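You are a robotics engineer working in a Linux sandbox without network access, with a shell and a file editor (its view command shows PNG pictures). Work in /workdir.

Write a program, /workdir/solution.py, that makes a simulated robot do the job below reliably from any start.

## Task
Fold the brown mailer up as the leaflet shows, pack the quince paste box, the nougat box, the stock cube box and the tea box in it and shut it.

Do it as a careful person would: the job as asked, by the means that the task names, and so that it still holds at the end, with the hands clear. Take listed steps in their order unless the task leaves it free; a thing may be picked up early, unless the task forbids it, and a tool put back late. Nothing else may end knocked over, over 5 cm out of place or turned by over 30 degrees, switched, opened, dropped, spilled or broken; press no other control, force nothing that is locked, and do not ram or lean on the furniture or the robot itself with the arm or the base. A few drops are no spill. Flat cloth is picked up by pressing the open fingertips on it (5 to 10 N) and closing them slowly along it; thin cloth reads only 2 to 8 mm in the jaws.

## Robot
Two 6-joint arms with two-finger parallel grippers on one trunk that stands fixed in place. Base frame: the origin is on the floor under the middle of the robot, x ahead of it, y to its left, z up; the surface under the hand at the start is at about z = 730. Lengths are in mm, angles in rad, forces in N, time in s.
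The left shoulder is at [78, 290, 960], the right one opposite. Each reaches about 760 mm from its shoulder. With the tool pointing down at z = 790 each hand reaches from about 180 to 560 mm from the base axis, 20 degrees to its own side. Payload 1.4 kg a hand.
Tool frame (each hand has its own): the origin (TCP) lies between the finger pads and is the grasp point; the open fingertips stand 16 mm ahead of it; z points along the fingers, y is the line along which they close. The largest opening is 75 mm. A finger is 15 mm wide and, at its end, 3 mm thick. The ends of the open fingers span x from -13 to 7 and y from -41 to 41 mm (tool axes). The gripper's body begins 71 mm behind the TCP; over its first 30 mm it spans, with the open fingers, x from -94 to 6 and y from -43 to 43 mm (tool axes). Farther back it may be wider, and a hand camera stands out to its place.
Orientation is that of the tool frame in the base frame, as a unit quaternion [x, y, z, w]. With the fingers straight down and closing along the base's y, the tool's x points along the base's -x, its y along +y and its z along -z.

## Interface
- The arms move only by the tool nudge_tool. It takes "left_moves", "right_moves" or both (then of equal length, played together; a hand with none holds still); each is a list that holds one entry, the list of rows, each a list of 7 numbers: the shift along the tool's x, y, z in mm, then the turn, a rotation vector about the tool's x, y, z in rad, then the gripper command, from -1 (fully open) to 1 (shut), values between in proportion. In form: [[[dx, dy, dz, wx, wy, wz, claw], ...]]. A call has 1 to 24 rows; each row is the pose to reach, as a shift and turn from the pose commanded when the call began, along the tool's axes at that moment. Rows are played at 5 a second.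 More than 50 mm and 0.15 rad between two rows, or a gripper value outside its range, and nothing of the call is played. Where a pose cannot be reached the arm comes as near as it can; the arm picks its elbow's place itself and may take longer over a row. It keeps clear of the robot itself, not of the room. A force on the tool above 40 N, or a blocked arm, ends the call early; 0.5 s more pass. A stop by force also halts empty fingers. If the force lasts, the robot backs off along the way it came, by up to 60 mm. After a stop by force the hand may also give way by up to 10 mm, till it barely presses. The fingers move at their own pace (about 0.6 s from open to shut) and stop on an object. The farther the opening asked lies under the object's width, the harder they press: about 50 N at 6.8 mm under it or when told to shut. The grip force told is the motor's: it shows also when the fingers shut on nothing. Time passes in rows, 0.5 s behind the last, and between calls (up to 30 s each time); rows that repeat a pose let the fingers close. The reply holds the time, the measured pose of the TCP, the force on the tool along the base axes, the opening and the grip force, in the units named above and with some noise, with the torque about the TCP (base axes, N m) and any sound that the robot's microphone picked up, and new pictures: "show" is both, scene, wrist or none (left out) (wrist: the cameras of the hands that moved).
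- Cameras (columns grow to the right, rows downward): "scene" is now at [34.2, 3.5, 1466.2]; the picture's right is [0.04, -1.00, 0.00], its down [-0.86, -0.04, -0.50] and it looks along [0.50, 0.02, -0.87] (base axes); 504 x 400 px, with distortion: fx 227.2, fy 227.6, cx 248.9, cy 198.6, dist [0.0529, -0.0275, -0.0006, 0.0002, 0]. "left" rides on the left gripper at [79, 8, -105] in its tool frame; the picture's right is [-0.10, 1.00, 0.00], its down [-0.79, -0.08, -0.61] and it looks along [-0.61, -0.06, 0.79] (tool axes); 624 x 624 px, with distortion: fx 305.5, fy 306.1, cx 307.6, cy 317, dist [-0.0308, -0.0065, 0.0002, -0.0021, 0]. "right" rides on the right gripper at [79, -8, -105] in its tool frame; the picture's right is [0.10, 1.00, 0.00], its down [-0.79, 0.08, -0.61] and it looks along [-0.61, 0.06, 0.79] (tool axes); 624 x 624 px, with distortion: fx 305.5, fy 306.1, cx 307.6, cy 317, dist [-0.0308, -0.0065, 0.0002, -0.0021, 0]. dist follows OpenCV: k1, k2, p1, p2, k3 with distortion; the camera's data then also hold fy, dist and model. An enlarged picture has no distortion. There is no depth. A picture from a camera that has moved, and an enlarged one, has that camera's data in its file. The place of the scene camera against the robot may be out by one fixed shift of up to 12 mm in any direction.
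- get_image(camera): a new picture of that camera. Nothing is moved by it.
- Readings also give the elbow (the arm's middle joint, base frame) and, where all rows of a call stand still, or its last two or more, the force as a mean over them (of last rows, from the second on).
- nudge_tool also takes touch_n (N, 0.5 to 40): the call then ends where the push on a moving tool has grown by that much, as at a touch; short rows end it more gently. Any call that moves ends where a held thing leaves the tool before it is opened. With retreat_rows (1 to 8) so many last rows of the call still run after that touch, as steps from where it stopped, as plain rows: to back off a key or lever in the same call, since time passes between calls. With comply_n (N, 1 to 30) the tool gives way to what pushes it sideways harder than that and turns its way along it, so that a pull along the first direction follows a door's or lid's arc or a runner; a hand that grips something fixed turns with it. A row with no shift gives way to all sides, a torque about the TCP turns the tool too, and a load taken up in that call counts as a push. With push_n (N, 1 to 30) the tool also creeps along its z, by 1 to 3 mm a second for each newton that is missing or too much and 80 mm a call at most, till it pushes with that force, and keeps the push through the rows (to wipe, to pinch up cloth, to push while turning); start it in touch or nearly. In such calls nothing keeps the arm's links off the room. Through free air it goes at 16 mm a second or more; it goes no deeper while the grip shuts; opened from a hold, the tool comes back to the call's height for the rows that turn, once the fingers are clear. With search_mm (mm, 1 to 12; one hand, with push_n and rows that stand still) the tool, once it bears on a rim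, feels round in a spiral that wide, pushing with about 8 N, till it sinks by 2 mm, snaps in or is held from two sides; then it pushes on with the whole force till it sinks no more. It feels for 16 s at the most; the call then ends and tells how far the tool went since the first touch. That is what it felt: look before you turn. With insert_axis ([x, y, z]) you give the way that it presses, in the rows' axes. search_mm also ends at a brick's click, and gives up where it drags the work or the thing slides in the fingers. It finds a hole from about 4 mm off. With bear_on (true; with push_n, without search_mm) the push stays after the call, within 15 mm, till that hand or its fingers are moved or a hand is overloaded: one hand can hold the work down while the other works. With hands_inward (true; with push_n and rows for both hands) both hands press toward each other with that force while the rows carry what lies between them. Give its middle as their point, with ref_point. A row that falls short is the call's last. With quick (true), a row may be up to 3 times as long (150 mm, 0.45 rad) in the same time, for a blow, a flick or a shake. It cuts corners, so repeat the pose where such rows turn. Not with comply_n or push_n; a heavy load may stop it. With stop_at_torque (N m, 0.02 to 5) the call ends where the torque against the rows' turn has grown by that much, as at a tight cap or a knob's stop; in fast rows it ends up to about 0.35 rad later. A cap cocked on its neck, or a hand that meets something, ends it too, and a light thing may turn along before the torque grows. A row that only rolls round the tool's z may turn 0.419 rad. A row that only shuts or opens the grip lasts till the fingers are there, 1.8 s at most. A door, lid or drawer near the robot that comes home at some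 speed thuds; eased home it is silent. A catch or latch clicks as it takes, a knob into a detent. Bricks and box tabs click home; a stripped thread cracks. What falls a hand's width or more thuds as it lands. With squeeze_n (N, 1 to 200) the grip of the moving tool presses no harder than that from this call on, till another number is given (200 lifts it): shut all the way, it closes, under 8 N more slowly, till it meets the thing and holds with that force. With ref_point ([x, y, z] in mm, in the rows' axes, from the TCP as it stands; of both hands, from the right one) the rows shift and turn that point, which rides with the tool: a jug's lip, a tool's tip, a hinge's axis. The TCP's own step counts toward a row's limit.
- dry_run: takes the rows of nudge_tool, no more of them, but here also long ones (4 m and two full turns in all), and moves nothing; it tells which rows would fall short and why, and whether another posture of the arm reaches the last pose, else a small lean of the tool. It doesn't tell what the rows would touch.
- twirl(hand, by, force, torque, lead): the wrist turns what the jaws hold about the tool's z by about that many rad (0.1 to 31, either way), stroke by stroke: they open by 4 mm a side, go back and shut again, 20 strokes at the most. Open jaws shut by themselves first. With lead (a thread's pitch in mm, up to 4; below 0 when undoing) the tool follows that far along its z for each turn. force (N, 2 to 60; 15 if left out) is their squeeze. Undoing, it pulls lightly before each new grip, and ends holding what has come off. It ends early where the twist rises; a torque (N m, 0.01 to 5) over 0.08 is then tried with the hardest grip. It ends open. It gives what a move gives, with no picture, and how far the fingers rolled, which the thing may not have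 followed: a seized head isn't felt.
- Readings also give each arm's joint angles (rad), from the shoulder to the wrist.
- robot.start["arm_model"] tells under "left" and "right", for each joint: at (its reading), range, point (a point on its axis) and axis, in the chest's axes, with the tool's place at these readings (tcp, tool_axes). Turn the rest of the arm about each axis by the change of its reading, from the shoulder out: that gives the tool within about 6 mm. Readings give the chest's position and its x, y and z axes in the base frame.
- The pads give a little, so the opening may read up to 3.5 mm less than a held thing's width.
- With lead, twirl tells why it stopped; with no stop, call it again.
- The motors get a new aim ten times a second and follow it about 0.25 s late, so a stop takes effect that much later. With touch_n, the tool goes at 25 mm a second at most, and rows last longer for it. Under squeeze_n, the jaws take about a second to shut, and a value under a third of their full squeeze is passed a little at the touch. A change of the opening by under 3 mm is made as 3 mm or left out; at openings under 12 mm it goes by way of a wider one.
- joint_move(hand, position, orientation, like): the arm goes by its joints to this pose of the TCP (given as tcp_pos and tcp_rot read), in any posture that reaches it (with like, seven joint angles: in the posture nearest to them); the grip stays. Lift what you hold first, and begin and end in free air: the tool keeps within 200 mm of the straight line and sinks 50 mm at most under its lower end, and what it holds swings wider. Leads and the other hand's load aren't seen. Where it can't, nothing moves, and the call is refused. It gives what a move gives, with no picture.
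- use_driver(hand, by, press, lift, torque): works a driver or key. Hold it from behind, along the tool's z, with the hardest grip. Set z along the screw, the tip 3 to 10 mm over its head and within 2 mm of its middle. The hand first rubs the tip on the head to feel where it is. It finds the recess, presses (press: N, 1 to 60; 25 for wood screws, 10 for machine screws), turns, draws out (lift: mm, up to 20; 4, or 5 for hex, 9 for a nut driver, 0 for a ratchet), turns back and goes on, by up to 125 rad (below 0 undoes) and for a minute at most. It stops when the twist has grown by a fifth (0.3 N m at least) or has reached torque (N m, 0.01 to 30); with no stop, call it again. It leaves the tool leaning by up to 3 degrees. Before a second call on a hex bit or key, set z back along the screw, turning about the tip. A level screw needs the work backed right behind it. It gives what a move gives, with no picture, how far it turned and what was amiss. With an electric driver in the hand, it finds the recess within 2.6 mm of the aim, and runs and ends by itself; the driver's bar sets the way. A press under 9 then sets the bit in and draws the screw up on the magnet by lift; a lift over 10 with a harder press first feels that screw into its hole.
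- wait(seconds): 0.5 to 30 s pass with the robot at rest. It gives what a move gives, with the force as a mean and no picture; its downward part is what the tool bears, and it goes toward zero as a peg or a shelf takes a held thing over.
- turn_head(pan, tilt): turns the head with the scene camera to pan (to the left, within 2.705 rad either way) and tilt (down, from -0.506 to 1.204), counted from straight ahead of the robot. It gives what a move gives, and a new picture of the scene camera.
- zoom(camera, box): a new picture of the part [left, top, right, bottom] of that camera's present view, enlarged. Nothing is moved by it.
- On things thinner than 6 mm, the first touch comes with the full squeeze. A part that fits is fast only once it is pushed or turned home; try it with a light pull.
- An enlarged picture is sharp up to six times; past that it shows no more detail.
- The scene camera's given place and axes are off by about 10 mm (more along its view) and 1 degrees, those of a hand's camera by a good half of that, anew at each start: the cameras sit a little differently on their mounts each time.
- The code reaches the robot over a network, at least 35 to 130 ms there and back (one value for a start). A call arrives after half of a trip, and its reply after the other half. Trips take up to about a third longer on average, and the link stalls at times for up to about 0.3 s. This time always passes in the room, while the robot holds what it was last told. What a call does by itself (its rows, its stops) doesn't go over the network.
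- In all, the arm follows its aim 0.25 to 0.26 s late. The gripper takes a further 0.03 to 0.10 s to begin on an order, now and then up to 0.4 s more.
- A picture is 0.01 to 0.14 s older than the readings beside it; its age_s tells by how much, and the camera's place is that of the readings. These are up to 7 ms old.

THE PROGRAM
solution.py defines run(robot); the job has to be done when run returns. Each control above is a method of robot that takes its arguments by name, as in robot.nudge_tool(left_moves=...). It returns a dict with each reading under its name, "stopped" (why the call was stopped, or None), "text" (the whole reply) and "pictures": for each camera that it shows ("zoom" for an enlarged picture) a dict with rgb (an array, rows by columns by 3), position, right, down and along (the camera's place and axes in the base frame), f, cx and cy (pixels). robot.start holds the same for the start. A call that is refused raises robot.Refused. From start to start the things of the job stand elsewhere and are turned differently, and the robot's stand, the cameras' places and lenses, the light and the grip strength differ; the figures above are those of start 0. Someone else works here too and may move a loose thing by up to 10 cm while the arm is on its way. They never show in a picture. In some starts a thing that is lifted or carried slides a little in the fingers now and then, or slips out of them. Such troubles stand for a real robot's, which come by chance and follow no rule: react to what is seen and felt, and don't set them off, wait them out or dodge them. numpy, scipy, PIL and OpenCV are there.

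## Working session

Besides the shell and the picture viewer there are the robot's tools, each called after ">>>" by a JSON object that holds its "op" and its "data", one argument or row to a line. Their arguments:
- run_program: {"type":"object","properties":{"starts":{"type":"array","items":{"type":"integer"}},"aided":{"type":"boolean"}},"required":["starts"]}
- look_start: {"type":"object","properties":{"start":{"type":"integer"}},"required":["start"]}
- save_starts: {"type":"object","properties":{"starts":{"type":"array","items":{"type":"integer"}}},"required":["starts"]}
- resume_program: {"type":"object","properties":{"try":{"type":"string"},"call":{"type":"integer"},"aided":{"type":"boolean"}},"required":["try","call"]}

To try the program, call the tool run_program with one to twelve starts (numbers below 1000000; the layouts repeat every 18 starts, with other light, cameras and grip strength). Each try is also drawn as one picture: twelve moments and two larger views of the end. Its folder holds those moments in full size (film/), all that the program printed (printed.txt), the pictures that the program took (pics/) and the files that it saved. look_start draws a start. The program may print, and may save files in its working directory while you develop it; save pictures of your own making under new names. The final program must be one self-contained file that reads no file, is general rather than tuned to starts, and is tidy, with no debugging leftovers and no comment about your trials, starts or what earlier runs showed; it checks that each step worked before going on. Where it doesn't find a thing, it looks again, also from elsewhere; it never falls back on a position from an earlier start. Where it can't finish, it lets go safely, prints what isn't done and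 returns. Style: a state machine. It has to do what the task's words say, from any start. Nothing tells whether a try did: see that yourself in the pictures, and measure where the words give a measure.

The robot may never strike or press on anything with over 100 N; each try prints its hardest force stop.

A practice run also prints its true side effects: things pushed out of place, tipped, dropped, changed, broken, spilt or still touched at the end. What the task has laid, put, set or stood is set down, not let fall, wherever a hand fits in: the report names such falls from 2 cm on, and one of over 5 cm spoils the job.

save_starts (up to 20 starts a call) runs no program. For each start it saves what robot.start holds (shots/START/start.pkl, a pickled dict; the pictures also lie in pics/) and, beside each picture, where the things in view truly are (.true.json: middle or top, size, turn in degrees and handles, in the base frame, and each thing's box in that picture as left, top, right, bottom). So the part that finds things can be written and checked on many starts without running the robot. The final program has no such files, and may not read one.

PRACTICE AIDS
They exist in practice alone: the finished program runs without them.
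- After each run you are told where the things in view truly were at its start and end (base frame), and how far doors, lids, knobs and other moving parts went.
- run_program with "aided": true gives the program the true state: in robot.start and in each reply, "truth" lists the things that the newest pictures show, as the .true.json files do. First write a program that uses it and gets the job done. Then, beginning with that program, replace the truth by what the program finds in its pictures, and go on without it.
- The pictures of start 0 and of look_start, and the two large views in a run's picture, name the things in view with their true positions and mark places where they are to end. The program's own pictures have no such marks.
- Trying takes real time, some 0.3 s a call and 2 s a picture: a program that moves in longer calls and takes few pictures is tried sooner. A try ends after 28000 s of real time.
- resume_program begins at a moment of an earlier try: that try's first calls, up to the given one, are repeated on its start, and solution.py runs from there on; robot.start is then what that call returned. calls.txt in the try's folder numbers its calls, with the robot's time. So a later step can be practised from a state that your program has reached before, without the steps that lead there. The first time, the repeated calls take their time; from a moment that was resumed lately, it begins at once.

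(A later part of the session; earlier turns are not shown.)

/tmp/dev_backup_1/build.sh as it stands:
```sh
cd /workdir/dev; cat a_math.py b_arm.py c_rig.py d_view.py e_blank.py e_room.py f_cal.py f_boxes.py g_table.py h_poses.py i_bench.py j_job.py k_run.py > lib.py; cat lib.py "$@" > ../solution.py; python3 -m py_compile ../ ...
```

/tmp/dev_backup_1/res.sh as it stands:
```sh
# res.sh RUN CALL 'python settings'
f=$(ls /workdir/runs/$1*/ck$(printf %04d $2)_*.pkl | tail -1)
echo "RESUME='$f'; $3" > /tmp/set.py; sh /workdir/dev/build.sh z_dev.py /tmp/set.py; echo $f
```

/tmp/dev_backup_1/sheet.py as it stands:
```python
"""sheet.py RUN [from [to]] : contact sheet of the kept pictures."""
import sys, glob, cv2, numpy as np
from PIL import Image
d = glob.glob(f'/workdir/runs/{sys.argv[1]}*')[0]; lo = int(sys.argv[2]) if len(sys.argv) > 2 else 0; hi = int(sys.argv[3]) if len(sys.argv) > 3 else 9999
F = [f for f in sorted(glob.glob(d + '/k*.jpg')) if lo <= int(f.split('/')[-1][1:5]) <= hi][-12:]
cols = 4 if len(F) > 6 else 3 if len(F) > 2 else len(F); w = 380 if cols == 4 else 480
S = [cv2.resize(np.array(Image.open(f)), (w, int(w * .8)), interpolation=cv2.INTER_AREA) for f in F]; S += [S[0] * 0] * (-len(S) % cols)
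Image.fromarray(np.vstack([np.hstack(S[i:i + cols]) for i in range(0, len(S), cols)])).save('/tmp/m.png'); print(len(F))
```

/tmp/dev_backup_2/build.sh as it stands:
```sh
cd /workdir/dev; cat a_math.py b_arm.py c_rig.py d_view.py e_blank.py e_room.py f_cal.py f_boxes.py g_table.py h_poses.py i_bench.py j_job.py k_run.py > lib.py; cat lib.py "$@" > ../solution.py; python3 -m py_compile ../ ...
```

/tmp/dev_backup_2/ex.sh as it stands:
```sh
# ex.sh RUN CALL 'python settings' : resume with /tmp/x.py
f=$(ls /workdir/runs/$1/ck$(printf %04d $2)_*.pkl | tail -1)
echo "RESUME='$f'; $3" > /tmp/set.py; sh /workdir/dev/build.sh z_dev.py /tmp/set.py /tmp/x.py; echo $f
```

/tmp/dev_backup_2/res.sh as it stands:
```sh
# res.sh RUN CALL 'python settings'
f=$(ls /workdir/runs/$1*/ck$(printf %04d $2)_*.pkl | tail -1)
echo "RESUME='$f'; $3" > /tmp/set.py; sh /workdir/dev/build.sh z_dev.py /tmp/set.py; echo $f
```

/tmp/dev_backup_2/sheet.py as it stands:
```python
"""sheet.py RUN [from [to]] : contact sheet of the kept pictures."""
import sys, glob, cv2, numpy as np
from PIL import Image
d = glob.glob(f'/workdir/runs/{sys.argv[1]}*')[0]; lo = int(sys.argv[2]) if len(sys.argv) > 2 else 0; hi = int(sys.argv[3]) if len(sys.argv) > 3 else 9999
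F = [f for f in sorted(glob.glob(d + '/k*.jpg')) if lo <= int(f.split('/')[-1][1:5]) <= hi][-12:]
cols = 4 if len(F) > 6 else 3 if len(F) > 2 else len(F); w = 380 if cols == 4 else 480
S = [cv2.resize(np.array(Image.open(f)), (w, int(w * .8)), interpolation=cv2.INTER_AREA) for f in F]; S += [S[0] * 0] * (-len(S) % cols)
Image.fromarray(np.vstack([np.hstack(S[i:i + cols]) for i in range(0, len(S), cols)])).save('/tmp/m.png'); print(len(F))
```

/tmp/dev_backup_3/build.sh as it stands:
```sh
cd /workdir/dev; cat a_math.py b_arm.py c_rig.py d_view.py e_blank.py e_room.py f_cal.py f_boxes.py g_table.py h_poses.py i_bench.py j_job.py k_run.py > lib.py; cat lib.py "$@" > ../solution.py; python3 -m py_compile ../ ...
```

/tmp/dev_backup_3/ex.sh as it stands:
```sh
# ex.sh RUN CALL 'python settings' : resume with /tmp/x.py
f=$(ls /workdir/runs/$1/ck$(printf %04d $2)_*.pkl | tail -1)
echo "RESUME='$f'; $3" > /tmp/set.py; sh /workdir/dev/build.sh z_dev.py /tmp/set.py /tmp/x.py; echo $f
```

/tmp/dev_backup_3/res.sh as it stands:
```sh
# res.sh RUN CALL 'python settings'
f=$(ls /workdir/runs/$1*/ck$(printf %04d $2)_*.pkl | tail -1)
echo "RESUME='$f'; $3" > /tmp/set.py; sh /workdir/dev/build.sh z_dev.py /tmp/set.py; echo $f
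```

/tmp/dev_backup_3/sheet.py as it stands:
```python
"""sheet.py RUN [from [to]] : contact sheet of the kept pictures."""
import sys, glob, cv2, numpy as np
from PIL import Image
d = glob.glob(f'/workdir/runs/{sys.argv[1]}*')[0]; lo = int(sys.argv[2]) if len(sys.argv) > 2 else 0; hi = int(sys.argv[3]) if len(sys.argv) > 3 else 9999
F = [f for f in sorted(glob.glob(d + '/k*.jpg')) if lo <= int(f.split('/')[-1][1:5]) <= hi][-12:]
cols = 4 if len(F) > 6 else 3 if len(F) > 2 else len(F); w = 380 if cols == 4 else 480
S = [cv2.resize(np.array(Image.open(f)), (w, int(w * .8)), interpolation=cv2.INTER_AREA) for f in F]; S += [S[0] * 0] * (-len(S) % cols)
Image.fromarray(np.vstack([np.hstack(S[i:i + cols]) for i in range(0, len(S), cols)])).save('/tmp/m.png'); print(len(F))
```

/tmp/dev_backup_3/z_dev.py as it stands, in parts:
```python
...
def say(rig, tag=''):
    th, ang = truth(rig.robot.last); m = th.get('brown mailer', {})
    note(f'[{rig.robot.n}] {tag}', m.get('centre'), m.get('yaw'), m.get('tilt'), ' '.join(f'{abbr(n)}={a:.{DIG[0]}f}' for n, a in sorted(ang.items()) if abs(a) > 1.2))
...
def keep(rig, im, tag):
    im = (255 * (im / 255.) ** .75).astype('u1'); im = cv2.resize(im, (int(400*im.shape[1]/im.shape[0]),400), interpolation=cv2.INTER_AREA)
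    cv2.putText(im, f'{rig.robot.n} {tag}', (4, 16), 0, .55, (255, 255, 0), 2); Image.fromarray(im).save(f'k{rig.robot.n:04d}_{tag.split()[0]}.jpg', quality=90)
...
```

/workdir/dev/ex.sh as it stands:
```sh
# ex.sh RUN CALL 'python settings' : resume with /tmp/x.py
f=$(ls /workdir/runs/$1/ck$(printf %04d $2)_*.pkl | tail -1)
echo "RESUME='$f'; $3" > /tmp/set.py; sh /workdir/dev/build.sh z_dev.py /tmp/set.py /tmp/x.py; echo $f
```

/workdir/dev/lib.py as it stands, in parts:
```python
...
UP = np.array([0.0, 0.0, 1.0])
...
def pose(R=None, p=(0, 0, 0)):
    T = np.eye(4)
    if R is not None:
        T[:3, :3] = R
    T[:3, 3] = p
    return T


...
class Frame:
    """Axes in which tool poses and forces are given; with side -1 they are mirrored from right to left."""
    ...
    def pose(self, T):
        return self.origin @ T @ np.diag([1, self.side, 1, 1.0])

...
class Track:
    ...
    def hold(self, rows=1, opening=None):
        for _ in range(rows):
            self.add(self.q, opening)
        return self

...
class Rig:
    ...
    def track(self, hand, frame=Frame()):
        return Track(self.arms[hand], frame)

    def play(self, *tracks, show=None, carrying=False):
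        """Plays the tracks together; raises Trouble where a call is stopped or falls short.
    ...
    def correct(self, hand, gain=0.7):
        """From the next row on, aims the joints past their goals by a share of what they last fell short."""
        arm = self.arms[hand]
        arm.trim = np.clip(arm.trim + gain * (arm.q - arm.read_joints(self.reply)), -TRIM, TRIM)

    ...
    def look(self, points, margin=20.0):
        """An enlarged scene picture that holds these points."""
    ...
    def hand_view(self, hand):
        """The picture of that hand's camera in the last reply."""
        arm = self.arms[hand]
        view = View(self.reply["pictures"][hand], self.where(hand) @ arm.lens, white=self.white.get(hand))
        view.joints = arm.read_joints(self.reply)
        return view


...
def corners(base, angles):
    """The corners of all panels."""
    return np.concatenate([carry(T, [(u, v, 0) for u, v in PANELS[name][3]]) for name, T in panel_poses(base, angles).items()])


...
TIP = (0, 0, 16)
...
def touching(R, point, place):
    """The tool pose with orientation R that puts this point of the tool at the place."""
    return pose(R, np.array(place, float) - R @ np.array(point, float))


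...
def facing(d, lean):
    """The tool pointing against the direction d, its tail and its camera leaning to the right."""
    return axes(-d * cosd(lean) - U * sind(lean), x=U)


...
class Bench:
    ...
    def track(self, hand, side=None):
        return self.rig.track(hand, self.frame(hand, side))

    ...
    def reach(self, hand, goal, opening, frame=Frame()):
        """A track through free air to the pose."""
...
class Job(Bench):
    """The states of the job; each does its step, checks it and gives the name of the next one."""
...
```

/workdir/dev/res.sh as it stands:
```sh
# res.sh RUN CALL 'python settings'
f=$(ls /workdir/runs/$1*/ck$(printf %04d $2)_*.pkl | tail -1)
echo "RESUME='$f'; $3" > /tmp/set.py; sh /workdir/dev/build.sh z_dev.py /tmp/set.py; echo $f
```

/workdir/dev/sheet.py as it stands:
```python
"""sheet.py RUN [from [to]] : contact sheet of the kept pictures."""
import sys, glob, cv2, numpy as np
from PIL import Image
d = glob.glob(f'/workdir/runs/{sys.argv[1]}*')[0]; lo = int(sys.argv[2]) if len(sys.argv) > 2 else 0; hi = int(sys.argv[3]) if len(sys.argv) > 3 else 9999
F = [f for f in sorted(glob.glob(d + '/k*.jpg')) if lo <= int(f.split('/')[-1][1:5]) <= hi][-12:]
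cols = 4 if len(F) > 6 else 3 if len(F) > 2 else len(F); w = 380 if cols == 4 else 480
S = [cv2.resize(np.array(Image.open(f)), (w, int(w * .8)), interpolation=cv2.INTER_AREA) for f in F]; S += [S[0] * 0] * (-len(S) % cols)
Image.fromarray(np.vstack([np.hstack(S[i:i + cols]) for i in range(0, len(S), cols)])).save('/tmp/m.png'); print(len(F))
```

```bash
cd /workdir/dev; for r in $(ls -d ../runs/1[01]?_start* | tail -22); do if grep -q "== crease" $r/log.txt && [ "${r#*108}" = "$r" ]; then echo $r; grep -E "crease r:|  shut r|watch|END" $r/log.txt | sed -E 's/ (back|front|Ltop|Rtop|Lfe|Rfe|Linner|Rinner|Louter|Router|Lbe|Rbe)=[0-9]+//g' | cut -c1-130 | head -${N:-14}; fi; done | tail -70; python3 sheet.py 127 335 360; cat ../runs/127*/calls.txt | sed -n 336,346p | cut -c1-200
```

```text
../runs/111_start39
[337]   watch [408.0, -2.0, 731.0] -91.0 0 Lwing=87 Rwing=89 tuck=43
[341]   crease r:53 w=31.4/3 lag=[3 2 0] F=[0 0 4]
[342]   watch [408.0, -2.0, 731.0] -91.0 0 Lwing=88 lid=53 Rwing=89 tuck=137
[343]   shut r:3 w=31.4/3 lag=[2 1 0] F=[-1  1  4]
[344]   watch [408.0, -2.0, 731.0] -91.0 0 Lwing=88 lid=59 Rwing=89 tuck=137
[345]   shut r:3 w=31.4/2 lag=[ 2  3 -1] F=[ 0 -1  5]
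[346]   watch [411.0, -1.0, 731.0] -91.0 0 Lwing=88 lid=66 Rwing=89 tuck=137
[347]   shut r:3 w=39.4/3 lag=[0 3 2] F=[1 1 4]
[348]   watch [412.0, -1.0, 731.0] -91.0 0 Lwing=88 lid=66 Rwing=89 tuck=127
[349]   shut r:3 w=43.2/3 lag=[0 3 2] F=[0 1 0]
[350]   watch [410.0, -1.0, 731.0] -92.0 0 Lwing=88 lid=67 Rwing=89 tuck=120
[352]   shut r:25 w=54.4/0 lag=[-1 -5 -2] F=[ 0  2 10]
[353]   watch [401.0, 0.0, 731.0] -92.0 0 Lwing=89 lid=91 Rwing=89 tuck=88
[354]   shut r:11 w=54.7/0 lag=[-3 -9  0] F=[ 1  0 -1]
../runs/112_start44
[408]   watch [415.0, 0.0, 731.0] -91.0 0 Lwing=86 lid=2 Rwing=90 tuck=42
[412]   crease r:53 w=31.6/4 lag=[ 3 -3 -2] F=[-1 -2  4]
[413]   watch [415.0, 0.0, 731.0] -91.0 0 Lwing=88 lid=57 Rwing=90 tuck=130
[414]   shut r:3 w=31.5/4 lag=[ 3  1 -3] F=[ 0 -1  2]
[415]   watch [420.0, -1.0, 731.0] -90.0 0 Lwing=88 lid=64 Rwing=90 tuck=130
[416]   shut r:3 w=31.3/4 lag=[ 3  2 -2] F=[ 0 -2  5]
[417]   watch [421.0, -1.0, 731.0] -90.0 0 Lwing=88 lid=69 Rwing=90 tuck=129
[418]   shut r:3 w=36.9/3 lag=[1 2 1] F=[2 0 4]
[419]   watch [422.0, -1.0, 731.0] -90.0 0 Lwing=88 lid=69 Rwing=90 tuck=120
[420]   shut r:3 w=43.6/3 lag=[0 1 1] F=[ 1 -1 -1]
[421]   watch [422.0, -1.0, 731.0] -90.0 0 Lwing=88 lid=70 Rwing=90 tuck=105
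[423]   shut r:25 w=54.8/0 lag=[ 1  1 -4] F=[-1  1  7]
[424]   watch [422.0, -1.0, 731.0] -90.0 0 Lwing=89 lid=91 Rwing=90 tuck=88
[425]   shut r:11 w=54.9/0 lag=[-4 -3  2] F=[ 0 -1 -2]
../runs/113_start42
[332]   watch [412.0, -3.0, 731.0] -92.0 0 Lwing=87 Rwing=86 tuck=44
[336]   crease r:53 w=33.5/3 lag=[0 2 2] F=[-1 -1  5]
[337]   watch [412.0, -3.0, 731.0] -92.0 0 Lwing=88 lid=51 Rwing=88 tuck=132
[338]   shut r:3 w=33.5/4 lag=[0 2 1] F=[ 0 -1  5]
[339]   watch [412.0, -3.0, 731.0] -92.0 0 Lwing=88 lid=58 Rwing=88 tuck=133
[340]   shut r:3 w=33.5/3 lag=[0 2 1] F=[ 0 -1  5]
[341]   watch [412.0, -3.0, 731.0] -92.0 0 Lwing=88 lid=64 Rwing=88 tuck=133
[342]   shut r:3 w=37.0/4 lag=[-1  3  2] F=[1 0 3]
[343]   watch [414.0, -3.0, 731.0] -92.0 0 Lwing=88 lid=66 Rwing=88 tuck=128
[344]   shut r:3 w=43.5/3 lag=[0 4 1] F=[0 0 1]
[345]   watch [413.0, -4.0, 731.0] -92.0 0 Lwing=88 lid=67 Rwing=88 tuck=117
[347]   shut r:25 w=54.5/0 lag=[ 1 -4 -2] F=[-1  0  9]
[348]   watch [405.0, -5.0, 731.0] -93.0 0 Lwing=89 lid=91 Rwing=89 tuck=88
[349]   shut r:11 w=54.8/0 lag=[  1 -10  -2] F=[ 1  0 -2]
4
336 699.3 s nudge_tool
337 699.4 s zoom
338 704.9 s nudge_tool
339 710.3 s nudge_tool
340 711.9 s nudge_tool
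341 713.0 s wait
342 713.8 s joint_move
343 714.6 s joint_move
344 717.0 s nudge_tool
345 721.1 s nudge_tool
346 722.0 s nudge_toolgrep: ../runs/104_start3/log.txt: No such file or directory
```

View /tmp/m.png

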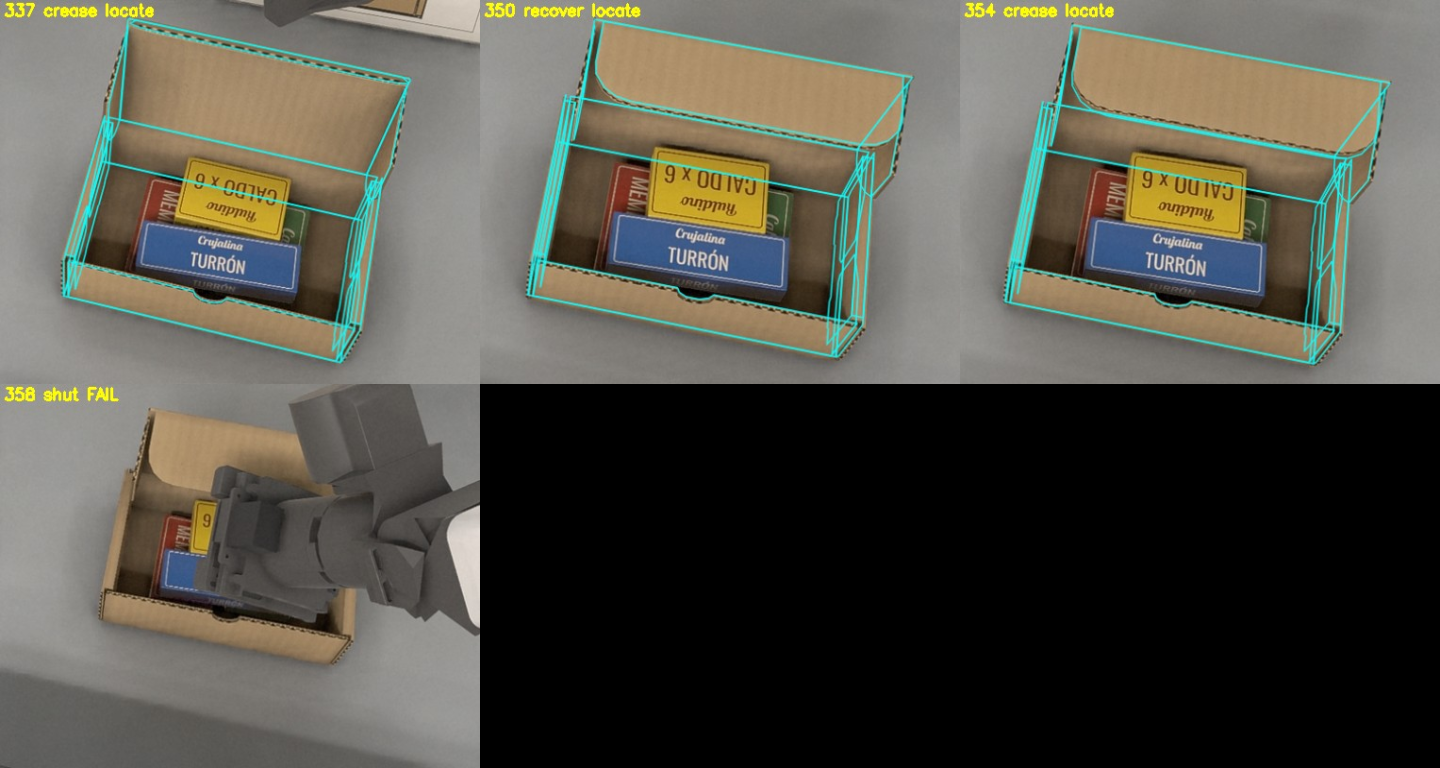

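```bash
cd /workdir/dev; sh res.sh 108_start39 335 "WATCH=('crease',); FINE={'crease':4}; STOP='shut'; DIG=[1]"; cat lid.sh
```

```text
/workdir/runs/108_start39/ck0335_crease.pkl
# lid.sh RUN : short log of the lid steps
sed -n '/^== \(crease\|catch_lid\)/,$p' /workdir/runs/$1*/log.txt | sed -E 's/ [LR](be|fe|outer|inner|top|wing)=[-0-9.]+//g; s/ (front|back)=[-0-9.]+//g' | cut -c1-${2:-150}
```

>>> {"op": "resume_program", "data": {
  "try": "108_start39",
  "call": 335,
  "aided": true
}}

```text
start 39: the program ran to its end; ended at 723 s after 36 calls; force stops 0; side effects: ob box lid is still touched; ob box flap is still touched; picture: runs/128_start39/film.png
truly, at the start (base frame, mm): brown mailer middle [303.0, 139.0, 731.0], turned -120.0 degrees; quince paste box middle [483.0, 420.0, 739.0], turned 169.0 degrees; brown mailer inside top [307.0, 137.0, 733.0], turned -120.0 degrees; nougat box middle [272.0, -265.0, 739.0], turned -69.0 degrees; stock cube box middle [306.0, 436.0, 739.0], turned -131.0 degrees; tea box middle [496.0, -188.0, 739.0], turned 177.0 degrees; brown mailer right back ear middle [317.0, -7.0, 731.0], turned to 0.0 degrees (shut 90.0, open 0.0); brown mailer right wall top middle [225.0, 1.0, 731.0], turned to 0.0 degrees (shut 90.0, open 0.0); brown mailer right outer wall middle [240.0, 28.0, 731.0], turned to -0.0 degrees (shut 90.0, open 0.0); brown mailer right inner wall middle [209.0, -27.0, 731.0], turned to 0.0 degrees (shut 90.0, open 0.0); brown mailer right lid wing middle [397.0, -39.0, 731.0], turned to 0.0 degrees (shut 90.0, open 0.0); brown mailer right front ear middle [171.0, 76.0, 731.0], turned to -0.0 degrees (shut 90.0, open 0.0); brown mailer back wall middle [377.0, 97.0, 731.0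], turned to -0.0 degrees (shut 90.0, open 0.0); brown mailer lid middle [450.0, 56.0, 731.0], turned to -0.0 degrees (shut 90.0, open 0.0); brown mailer front wall middle [229.0, 181.0, 731.0], turned to 0.0 degrees (shut 90.0, open 0.0); brown mailer left front ear middle [289.0, 284.0, 731.0], turned to -0.0 degrees (shut 90.0, open 0.0)
truly, at the end (base frame, mm): brown mailer middle [407.0, -2.0, 731.0], turned -92.0 degrees; quince paste box middle [410.0, 32.0, 742.0], turned 178.0 degrees; brown mailer inside top [411.0, -2.0, 733.0], turned -92.0 degrees; nougat box middle [389.0, -2.0, 761.0], turned -87.0 degrees; stock cube box middle [436.0, -5.0, 761.0], turned 88.0 degrees; tea box middle [413.0, -34.0, 742.0], turned 178.0 degrees; brown mailer tuck flap middle [384.0, -1.0, 836.0], turned to 141.2 degrees (shut 90.0, open 0.0); brown mailer lid middle [421.0, -2.0, 825.0], turned to 47.0 degrees (shut 90.0, open 0.0); brown mailer right lid wing middle [404.0, -89.0, 810.0], turned to 88.7 degrees (shut 90.0, open 0.0); brown mailer front wall middle [350.0, 0.0, 760.0], turned to 89.5 degrees (shut 90.0, open 0.0); brown mailer left lid wing middle [409.0, 86.0, 810.0], turned to 87.7 degrees (shut 90.0, open 0.0); brown mailer right wall top middle [404.0, -97.0, 788.0], turned to 92.5 degrees (shut 90.0, open 0.0); brown mailer back wall middle [463.0, -4.0, 760.0], turned to 91.3 degrees (shut 90.0, open 0.0); brown mailer left wall top middle [409.0, 93.0, 788.0], turned to 91.6 degrees (shut 90.0, open 0.0); brown mailer right inner wall middle [404.0, -93.0, 760.0], turned to 86.8 degrees (shut 90.0, open 0.0); brown mailer right front ear middle [372.0, -96.0, 759.0], turned to 89.5 degrees (shut 90.0, open 0.0)
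truly, parts that move: brown mailer right back ear turns from 90 (shut) to 0 (open) degrees: 0 at the start, 0 to 0 on the way, 0 at the end; brown mailer right wall top turns from 90 (shut) to 0 (open) degrees: 0 at the start, 0 to 92.5 on the way, 92.5 at the end; brown mailer right outer wall turns from 90 (shut) to 0 (open) degrees: -0 at the start, -0 to 89.5 on the way, 89.5 at the end; brown mailer right inner wall turns from 90 (shut) to 0 (open) degrees: 0 at the start, 0 to 86.8 on the way, 86.8 at the end; brown mailer right lid wing turns from 90 (shut) to 0 (open) degrees: 0 at the start, 0 to 88.7 on the way, 88.7 at the end; brown mailer right front ear turns from 90 (shut) to 0 (open) degrees: -0 at the start, -0 to 89.5 on the way, 89.5 at the end; brown mailer back wall turns from 90 (shut) to 0 (open) degrees: -0 at the start, -0 to 91.4 on the way, 91.3 at the end; brown mailer lid turns from 90 (shut) to 0 (open) degrees: -0 at the start, -0 to 47 on the way, 47 at the end
```

```bash
cd /workdir/dev; cut -c1-260 ../runs/128*/log.txt | grep -v agree | sed -E 's/ (front|Ltop|Rtop|Lfe|Rfe|Linner|Rinner|Louter|Router|Lbe|Rbe)=[0-9.]+//g' | sed -n 8,70p; python3 sheet.py 128
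```

```text
[342]   locate [408.8  -0.4] turn -1.8 d=1.9 share=0.91 lid=1 | true [408.0, -2.0, 731.0] -91.0 0 back=89.2 Lwing=87.2 Rwing=88.7 tuck=43.3
[343]   crease r:4 w=46.1/0 lag=[-1 -1 -2] F=[-1  5  1]
[344]   watch [408.0, -2.0, 731.0] -91.0 0 back=89.5 Lwing=87.2 Rwing=88.7 tuck=43.9
[345]   crease r:4 w=46.1/0 lag=[ 0  1 -1] F=[-1  4  2]
[346]   watch [408.0, -2.0, 731.0] -91.0 0 back=90.3 Lwing=87.2 lid=4.8 Rwing=88.7 tuck=46.6
[347]   crease r:4 w=46.1/0 lag=[ 0  2 -1] F=[-1  4  3]
[348]   watch [408.0, -2.0, 731.0] -91.0 0 back=91.2 Lwing=87.2 lid=8.6 Rwing=88.7 tuck=52.3
[349]   crease r:4 w=49.0/0 lag=[ 0  2 -1] F=[-2  3  2]
[350]   watch [408.0, -2.0, 731.0] -91.0 0 back=91.4 Lwing=87.2 lid=12.9 Rwing=88.7 tuck=60.9
[351]   crease r:4 w=51.8/0 lag=[0 2 0] F=[-1  2  4]
[352]   watch [408.0, -2.0, 731.0] -91.0 0 back=91.4 Lwing=87.2 lid=16.3 Rwing=88.7 tuck=71.1
[353]   crease r:4 w=43.2/0 lag=[ 3  3 -3] F=[-1  1  6]
[354]   watch [408.0, -2.0, 731.0] -91.0 0 back=91.3 Lwing=87.2 lid=15.5 Rwing=88.7 tuck=98.8
[355]   crease r:4 w=34.6/0 lag=[ 3 -6 -3] F=[ 0 -1  4]
[356]   watch [408.0, -2.0, 731.0] -91.0 0 back=91.3 Lwing=87.2 lid=15.7 Rwing=88.7 tuck=117.5
[357]   crease r:4 w=27.5/3 lag=[ 0 -5  2] F=[0 1 5]
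[358]   watch [408.0, -2.0, 731.0] -91.0 0 back=91.3 Lwing=87.2 lid=15.6 Rwing=88.7 tuck=130.6
[359]   crease r:4 w=29.4/2 lag=[1 1 2] F=[0 1 6]
[360]   watch [408.0, -2.0, 731.0] -91.0 0 back=91.4 Lwing=87.2 lid=18.7 Rwing=88.7 tuck=134.8
[361]   crease r:4 w=31.0/2 lag=[1 4 1] F=[-1  3  4]
[362]   watch [407.0, -2.0, 731.0] -92.0 0 back=91.4 Lwing=87.2 lid=24.0 Rwing=88.7 tuck=138.9
[363]   crease r:4 w=31.7/2 lag=[2 6 2] F=[-1  3  5]
[364]   watch [407.0, -2.0, 731.0] -92.0 0 back=91.4 Lwing=87.2 lid=29.4 Rwing=88.7 tuck=140.6
[365]   crease r:4 w=32.0/2 lag=[2 6 3] F=[-1  1  6]
[366]   watch [407.0, -2.0, 731.0] -92.0 0 back=91.3 Lwing=87.2 lid=37.9 Rwing=88.7 tuck=140.8
[367]   crease r:4 w=32.0/3 lag=[3 6 3] F=[0 1 5]
[368]   watch [407.0, -2.0, 731.0] -92.0 0 back=91.3 Lwing=87.7 lid=47.0 Rwing=88.7 tuck=141.2
[369]   crease r:1 w=32.0/3 lag=[3 6 3] F=[-1  1  4]
[370]   watch [407.0, -2.0, 731.0] -92.0 0 back=91.3 Lwing=87.7 lid=47.0 Rwing=88.7 tuck=141.2
== shut call 370 t=723 cpu=1
[371] END [407.0, -2.0, 731.0] -92.0 0 back=91.3 Lwing=87.7 lid=47.0 Rwing=88.7 tuck=141.2
time 723.2
12
```

```bash
cd /workdir/dev; cat > /tmp/x.py <<'E'
def shut(self):
    rig = self.rig
    v = rig.look(corners(self.base, self.angles), 40); keep(rig, v.rgb, 'x scene'); say(rig, 'x')
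    rig.play(self.reach('left', Frame(self.base, -1).pose(touching(facing(UP, 62), TIP, (170, -30, 120))), 75).hold(2), show='wrist')
    keep(rig, rig.hand_view('left').rgb, 'x left'); say(rig, 'x')
    raise KeyboardInterrupt
Job.shut = shut
E
sh ex.sh 108_start39 335 "DIG=[1]"
```

```text
/workdir/runs/108_start39/ck0335_crease.pkl
```

>>> {"op": "resume_program", "data": {
  "try": "108_start39",
  "call": 335,
  "aided": true
}}

```text
start 39: the program ran to its end; ended at 717 s after 8 calls; force stops 0; side effects: ob box lid is still touched; ob box flap is still touched; picture: runs/129_start39/film.png
truly, at the start (base frame, mm): brown mailer middle [303.0, 139.0, 731.0], turned -120.0 degrees; quince paste box middle [483.0, 420.0, 739.0], turned 169.0 degrees; brown mailer inside top [307.0, 137.0, 733.0], turned -120.0 degrees; nougat box middle [272.0, -265.0, 739.0], turned -69.0 degrees; stock cube box middle [306.0, 436.0, 739.0], turned -131.0 degrees; tea box middle [496.0, -188.0, 739.0], turned 177.0 degrees; brown mailer right back ear middle [317.0, -7.0, 731.0], turned to 0.0 degrees (shut 90.0, open 0.0); brown mailer right wall top middle [225.0, 1.0, 731.0], turned to 0.0 degrees (shut 90.0, open 0.0); brown mailer right outer wall middle [240.0, 28.0, 731.0], turned to -0.0 degrees (shut 90.0, open 0.0); brown mailer right inner wall middle [209.0, -27.0, 731.0], turned to 0.0 degrees (shut 90.0, open 0.0); brown mailer right lid wing middle [397.0, -39.0, 731.0], turned to 0.0 degrees (shut 90.0, open 0.0); brown mailer right front ear middle [171.0, 76.0, 731.0], turned to -0.0 degrees (shut 90.0, open 0.0); brown mailer back wall middle [377.0, 97.0, 731.0], turned to -0.0 degrees (shut 90.0, open 0.0); brown mailer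 lid middle [450.0, 56.0, 731.0], turned to -0.0 degrees (shut 90.0, open 0.0); brown mailer front wall middle [229.0, 181.0, 731.0], turned to 0.0 degrees (shut 90.0, open 0.0); brown mailer left front ear middle [289.0, 284.0, 731.0], turned to -0.0 degrees (shut 90.0, open 0.0)
truly, at the end (base frame, mm): brown mailer middle [408.0, -2.0, 731.0], turned -91.0 degrees; quince paste box middle [411.0, 32.0, 742.0], turned 178.0 degrees; nougat box middle [390.0, -2.0, 761.0], turned -87.0 degrees; tea box middle [415.0, -34.0, 742.0], turned 179.0 degrees; brown mailer tuck flap middle [379.0, -1.0, 827.0], turned to 135.4 degrees (shut 90.0, open 0.0); brown mailer lid middle [419.0, -2.0, 820.0], turned to 53.1 degrees (shut 90.0, open 0.0); brown mailer front wall middle [352.0, -1.0, 760.0], turned to 89.5 degrees (shut 90.0, open 0.0); brown mailer right lid wing middle [404.0, -89.0, 804.0], turned to 88.7 degrees (shut 90.0, open 0.0); brown mailer left lid wing middle [408.0, 86.0, 804.0], turned to 87.9 degrees (shut 90.0, open 0.0); brown mailer right wall top middle [406.0, -97.0, 788.0], turned to 92.5 degrees (shut 90.0, open 0.0); brown mailer back wall middle [464.0, -3.0, 760.0], turned to 91.3 degrees (shut 90.0, open 0.0); brown mailer left wall top middle [411.0, 93.0, 788.0], turned to 91.6 degrees (shut 90.0, open 0.0); brown mailer right inner wall middle [406.0, -93.0, 760.0], turned to 86.8 degrees (shut 90.0, open 0.0); brown mailer right front ear middle [374.0, -96.0, 759.0], turned to 89.5 degrees (shut 90.0, open 0.0); brown mailer right outer wall middle [406.0, -100.0, 760.0], turned to 89.5 degrees (shut 90.0, open 0.0); brown mailer left inner wall middle [411.0, 89.0, 760.0], turned to 87.7 degrees (shut 90.0, open 0.0)
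truly, parts that move: brown mailer right back ear turns from 90 (shut) to 0 (open) degrees: 0 at the start, 0 to 0 on the way, 0 at the end; brown mailer right wall top turns from 90 (shut) to 0 (open) degrees: 0 at the start, 0 to 92.5 on the way, 92.5 at the end; brown mailer right outer wall turns from 90 (shut) to 0 (open) degrees: -0 at the start, -0 to 89.5 on the way, 89.5 at the end; brown mailer right inner wall turns from 90 (shut) to 0 (open) degrees: 0 at the start, 0 to 86.8 on the way, 86.8 at the end; brown mailer right lid wing turns from 90 (shut) to 0 (open) degrees: 0 at the start, 0 to 88.7 on the way, 88.7 at the end; brown mailer right front ear turns from 90 (shut) to 0 (open) degrees: -0 at the start, -0 to 89.5 on the way, 89.5 at the end; brown mailer back wall turns from 90 (shut) to 0 (open) degrees: -0 at the start, -0 to 91.3 on the way, 91.3 at the end; brown mailer lid turns from 90 (shut) to 0 (open) degrees: -0 at the start, -0 to 53.1 on the way, 53.1 at the end
```

```bash
cd /workdir/dev; cut -c1-260 ../runs/129*/log.txt | grep -v agree | sed -E 's/ (front|Lfe|Rfe|Lbe|Rbe)=[0-9.]+//g'; python3 sheet.py 129; ls ../runs/127*/film/
```

```text
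== crease call 335 t=0 cpu=0
[336]   approach r:10 w=46.1/0 lag=[ 1 -2  1] F=[ 2 -5 -3]
[337]   locate [408.9  -0.4] turn -1.8 d=1.9 share=0.92 lid=1 | true [408.0, -2.0, 731.0] -91.0 0 back=89.2 Ltop=91.6 Lwing=87.2 Rinner=86.7 Router=89.5 Rtop=92.5 Rwing=88.7 tuck=43.3
[340]   crease r:53 w=32.3/3 lag=[3 1 0] F=[0 0 4]
[341] x [408.0, -2.0, 731.0] -91.0 0 back=91.3 Ltop=91.6 Lwing=87.9 lid=53.1 Rinner=86.8 Router=89.5 Rtop=92.5 Rwing=88.7 tuck=135.4
[342]   shut l:20 w=74.9/0 lag=[ 0 -1 -1] F=[0 0 1] r:0 w=32.6/3 lag=[3 1 0] F=[-1  0  3]
[342] x [408.0, -2.0, 731.0] -91.0 0 back=91.3 Ltop=91.6 Lwing=87.9 lid=53.1 Rinner=86.8 Rtop=92.5 Rwing=88.7 tuck=135.4
[343] END [408.0, -2.0, 731.0] -91.0 0 back=91.3 Ltop=91.6 Lwing=87.9 lid=53.1 Rinner=86.8 Rtop=92.5 Rwing=88.7 tuck=135.4
time 716.7
4
00_0s.png
01_43s.png
02_68s.png
03_109s.png
04_165s.png
05_204s.png
06_286s.png
07_359s.png
08_501s.png
09_693s.png
10_771s.png
11_877s.png
```

```bash
cd /workdir/dev; cat > /tmp/x.py <<'E'
def work(self, state):
    rig = self.rig
    v = rig.look(corners(self.base, self.angles), 40); keep(rig, v.rgb, 'x scene'); say(rig, 'x')
    rig.play(self.reach('left', Frame(self.base, -1).pose(touching(facing(UP, 62), TIP, (170, -30, 120))), 75).hold(2), show='wrist')
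    keep(rig, rig.hand_view('left').rgb, 'x left'); say(rig, 'x')
    for i in range(3):
        rig.correct('right'); rig.play(self.track('right').hold(3))
        v = rig.look(corners(self.base, self.angles), 40); keep(rig, v.rgb, 'x scene'); say(rig, 'x')
E
sh ex.sh 127_start39 340 "DIG=[1]"
```

```text
/workdir/runs/127_start39/ck0340_recover.pkl
```

>>> {"op": "resume_program", "data": {
  "try": "127_start39",
  "call": 340,
  "aided": true
}}

```text
start 39: the program ran to its end; ended at 721 s after 9 calls; force stops 0; side effects: ob box lid is still touched; ob box flap is still touched; picture: runs/130_start39/film.png
truly, at the start (base frame, mm): brown mailer middle [303.0, 139.0, 731.0], turned -120.0 degrees; quince paste box middle [483.0, 420.0, 739.0], turned 169.0 degrees; brown mailer inside top [307.0, 137.0, 733.0], turned -120.0 degrees; nougat box middle [272.0, -265.0, 739.0], turned -69.0 degrees; stock cube box middle [306.0, 436.0, 739.0], turned -131.0 degrees; tea box middle [496.0, -188.0, 739.0], turned 177.0 degrees; brown mailer right back ear middle [317.0, -7.0, 731.0], turned to 0.0 degrees (shut 90.0, open 0.0); brown mailer right wall top middle [225.0, 1.0, 731.0], turned to 0.0 degrees (shut 90.0, open 0.0); brown mailer right outer wall middle [240.0, 28.0, 731.0], turned to -0.0 degrees (shut 90.0, open 0.0); brown mailer right inner wall middle [209.0, -27.0, 731.0], turned to 0.0 degrees (shut 90.0, open 0.0); brown mailer right lid wing middle [397.0, -39.0, 731.0], turned to 0.0 degrees (shut 90.0, open 0.0); brown mailer right front ear middle [171.0, 76.0, 731.0], turned to -0.0 degrees (shut 90.0, open 0.0); brown mailer back wall middle [377.0, 97.0, 731.0], turned to -0.0 degrees (shut 90.0, open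 0.0); brown mailer lid middle [450.0, 56.0, 731.0], turned to -0.0 degrees (shut 90.0, open 0.0); brown mailer front wall middle [229.0, 181.0, 731.0], turned to 0.0 degrees (shut 90.0, open 0.0); brown mailer left front ear middle [289.0, 284.0, 731.0], turned to -0.0 degrees (shut 90.0, open 0.0)
truly, at the end (base frame, mm): brown mailer middle [401.0, -1.0, 731.0], turned -92.0 degrees; quince paste box middle [405.0, 33.0, 742.0], turned 178.0 degrees; brown mailer inside top [405.0, -1.0, 733.0], turned -92.0 degrees; nougat box middle [385.0, -1.0, 761.0], turned -88.0 degrees; stock cube box middle [430.0, -4.0, 761.0], turned 88.0 degrees; tea box middle [408.0, -33.0, 742.0], turned 178.0 degrees; brown mailer tuck flap middle [376.0, 0.0, 831.0], turned to 143.7 degrees (shut 90.0, open 0.0); brown mailer lid middle [413.0, -1.0, 822.0], turned to 51.5 degrees (shut 90.0, open 0.0); brown mailer right lid wing middle [396.0, -88.0, 806.0], turned to 88.7 degrees (shut 90.0, open 0.0); brown mailer front wall middle [345.0, 1.0, 760.0], turned to 89.5 degrees (shut 90.0, open 0.0); brown mailer left lid wing middle [402.0, 87.0, 806.0], turned to 87.8 degrees (shut 90.0, open 0.0); brown mailer right wall top middle [398.0, -96.0, 788.0], turned to 92.5 degrees (shut 90.0, open 0.0); brown mailer back wall middle [457.0, -3.0, 760.0], turned to 91.4 degrees (shut 90.0, open 0.0); brown mailer left wall top middle [405.0, 94.0, 788.0], turned to 91.6 degrees (shut 90.0, open 0.0); brown mailer right inner wall middle [398.0, -92.0, 760.0], turned to 86.8 degrees (shut 90.0, open 0.0); brown mailer right front ear middle [366.0, -95.0, 759.0], turned to 89.5 degrees (shut 90.0, open 0.0)
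truly, parts that move: brown mailer right back ear turns from 90 (shut) to 0 (open) degrees: 0 at the start, 0 to 0 on the way, 0 at the end; brown mailer right wall top turns from 90 (shut) to 0 (open) degrees: 0 at the start, 0 to 92.5 on the way, 92.5 at the end; brown mailer right outer wall turns from 90 (shut) to 0 (open) degrees: -0 at the start, -0 to 89.5 on the way, 89.5 at the end; brown mailer right inner wall turns from 90 (shut) to 0 (open) degrees: 0 at the start, 0 to 86.8 on the way, 86.8 at the end; brown mailer right lid wing turns from 90 (shut) to 0 (open) degrees: 0 at the start, 0 to 88.7 on the way, 88.7 at the end; brown mailer right front ear turns from 90 (shut) to 0 (open) degrees: -0 at the start, -0 to 89.5 on the way, 89.5 at the end; brown mailer back wall turns from 90 (shut) to 0 (open) degrees: -0 at the start, -0 to 91.4 on the way, 91.4 at the end; brown mailer lid turns from 90 (shut) to 0 (open) degrees: -0 at the start, -0 to 51.5 on the way, 51.5 at the end
```

```bash
cd /workdir/dev; cut -c1-260 ../runs/130*/log.txt | grep -v agree | sed -E 's/ (front|Lfe|Rfe|Lbe|Rbe)=[0-9.]+//g'; python3 sheet.py 130
```

```text
[341] x [404.0, -1.0, 731.0] -92.0 0 back=91.4 Ltop=91.6 Lwing=87.2 lid=27.1 Rinner=86.8 Router=89.5 Rtop=92.5 Rwing=88.7 tuck=145.5
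[342]   work l:20 w=74.9/0 lag=[ 0 -1 -2] F=[0 0 0] r:0 w=31.7/3 lag=[ 0 19 12] F=[0 3 4]
[342] x [404.0, -1.0, 731.0] -92.0 0 back=91.4 Ltop=91.6 Lwing=87.2 lid=27.2 Rinner=86.8 Router=89.5 Rtop=92.5 Rwing=88.7 tuck=145.4
[343]   work r:3 w=32.0/5 lag=[ 0 16 10] F=[-1  3  5]
[344] x [404.0, -1.0, 731.0] -92.0 0 back=91.4 Ltop=91.6 Lwing=87.2 lid=30.3 Rinner=86.8 Router=89.5 Rtop=92.5 Rwing=88.7 tuck=145.2
[345]   work r:3 w=31.7/4 lag=[0 9 6] F=[0 3 5]
[346] x [403.0, -1.0, 731.0] -92.0 0 back=91.4 Ltop=91.6 Lwing=87.2 lid=37.2 Rinner=86.8 Router=89.5 Rtop=92.5 Rwing=88.7 tuck=145.7
[347]   work r:3 w=31.7/4 lag=[ 0 -2 -4] F=[0 2 4]
[348] x [401.0, -1.0, 731.0] -92.0 0 back=91.4 Ltop=91.6 Lwing=87.8 lid=51.5 Rinner=86.8 Rtop=92.5 Rwing=88.7 tuck=143.7
[349] END [401.0, -1.0, 731.0] -92.0 0 back=91.4 Ltop=91.6 Lwing=87.8 lid=51.5 Rinner=86.8 Rtop=92.5 Rwing=88.7 tuck=143.7
time 720.7
6
```

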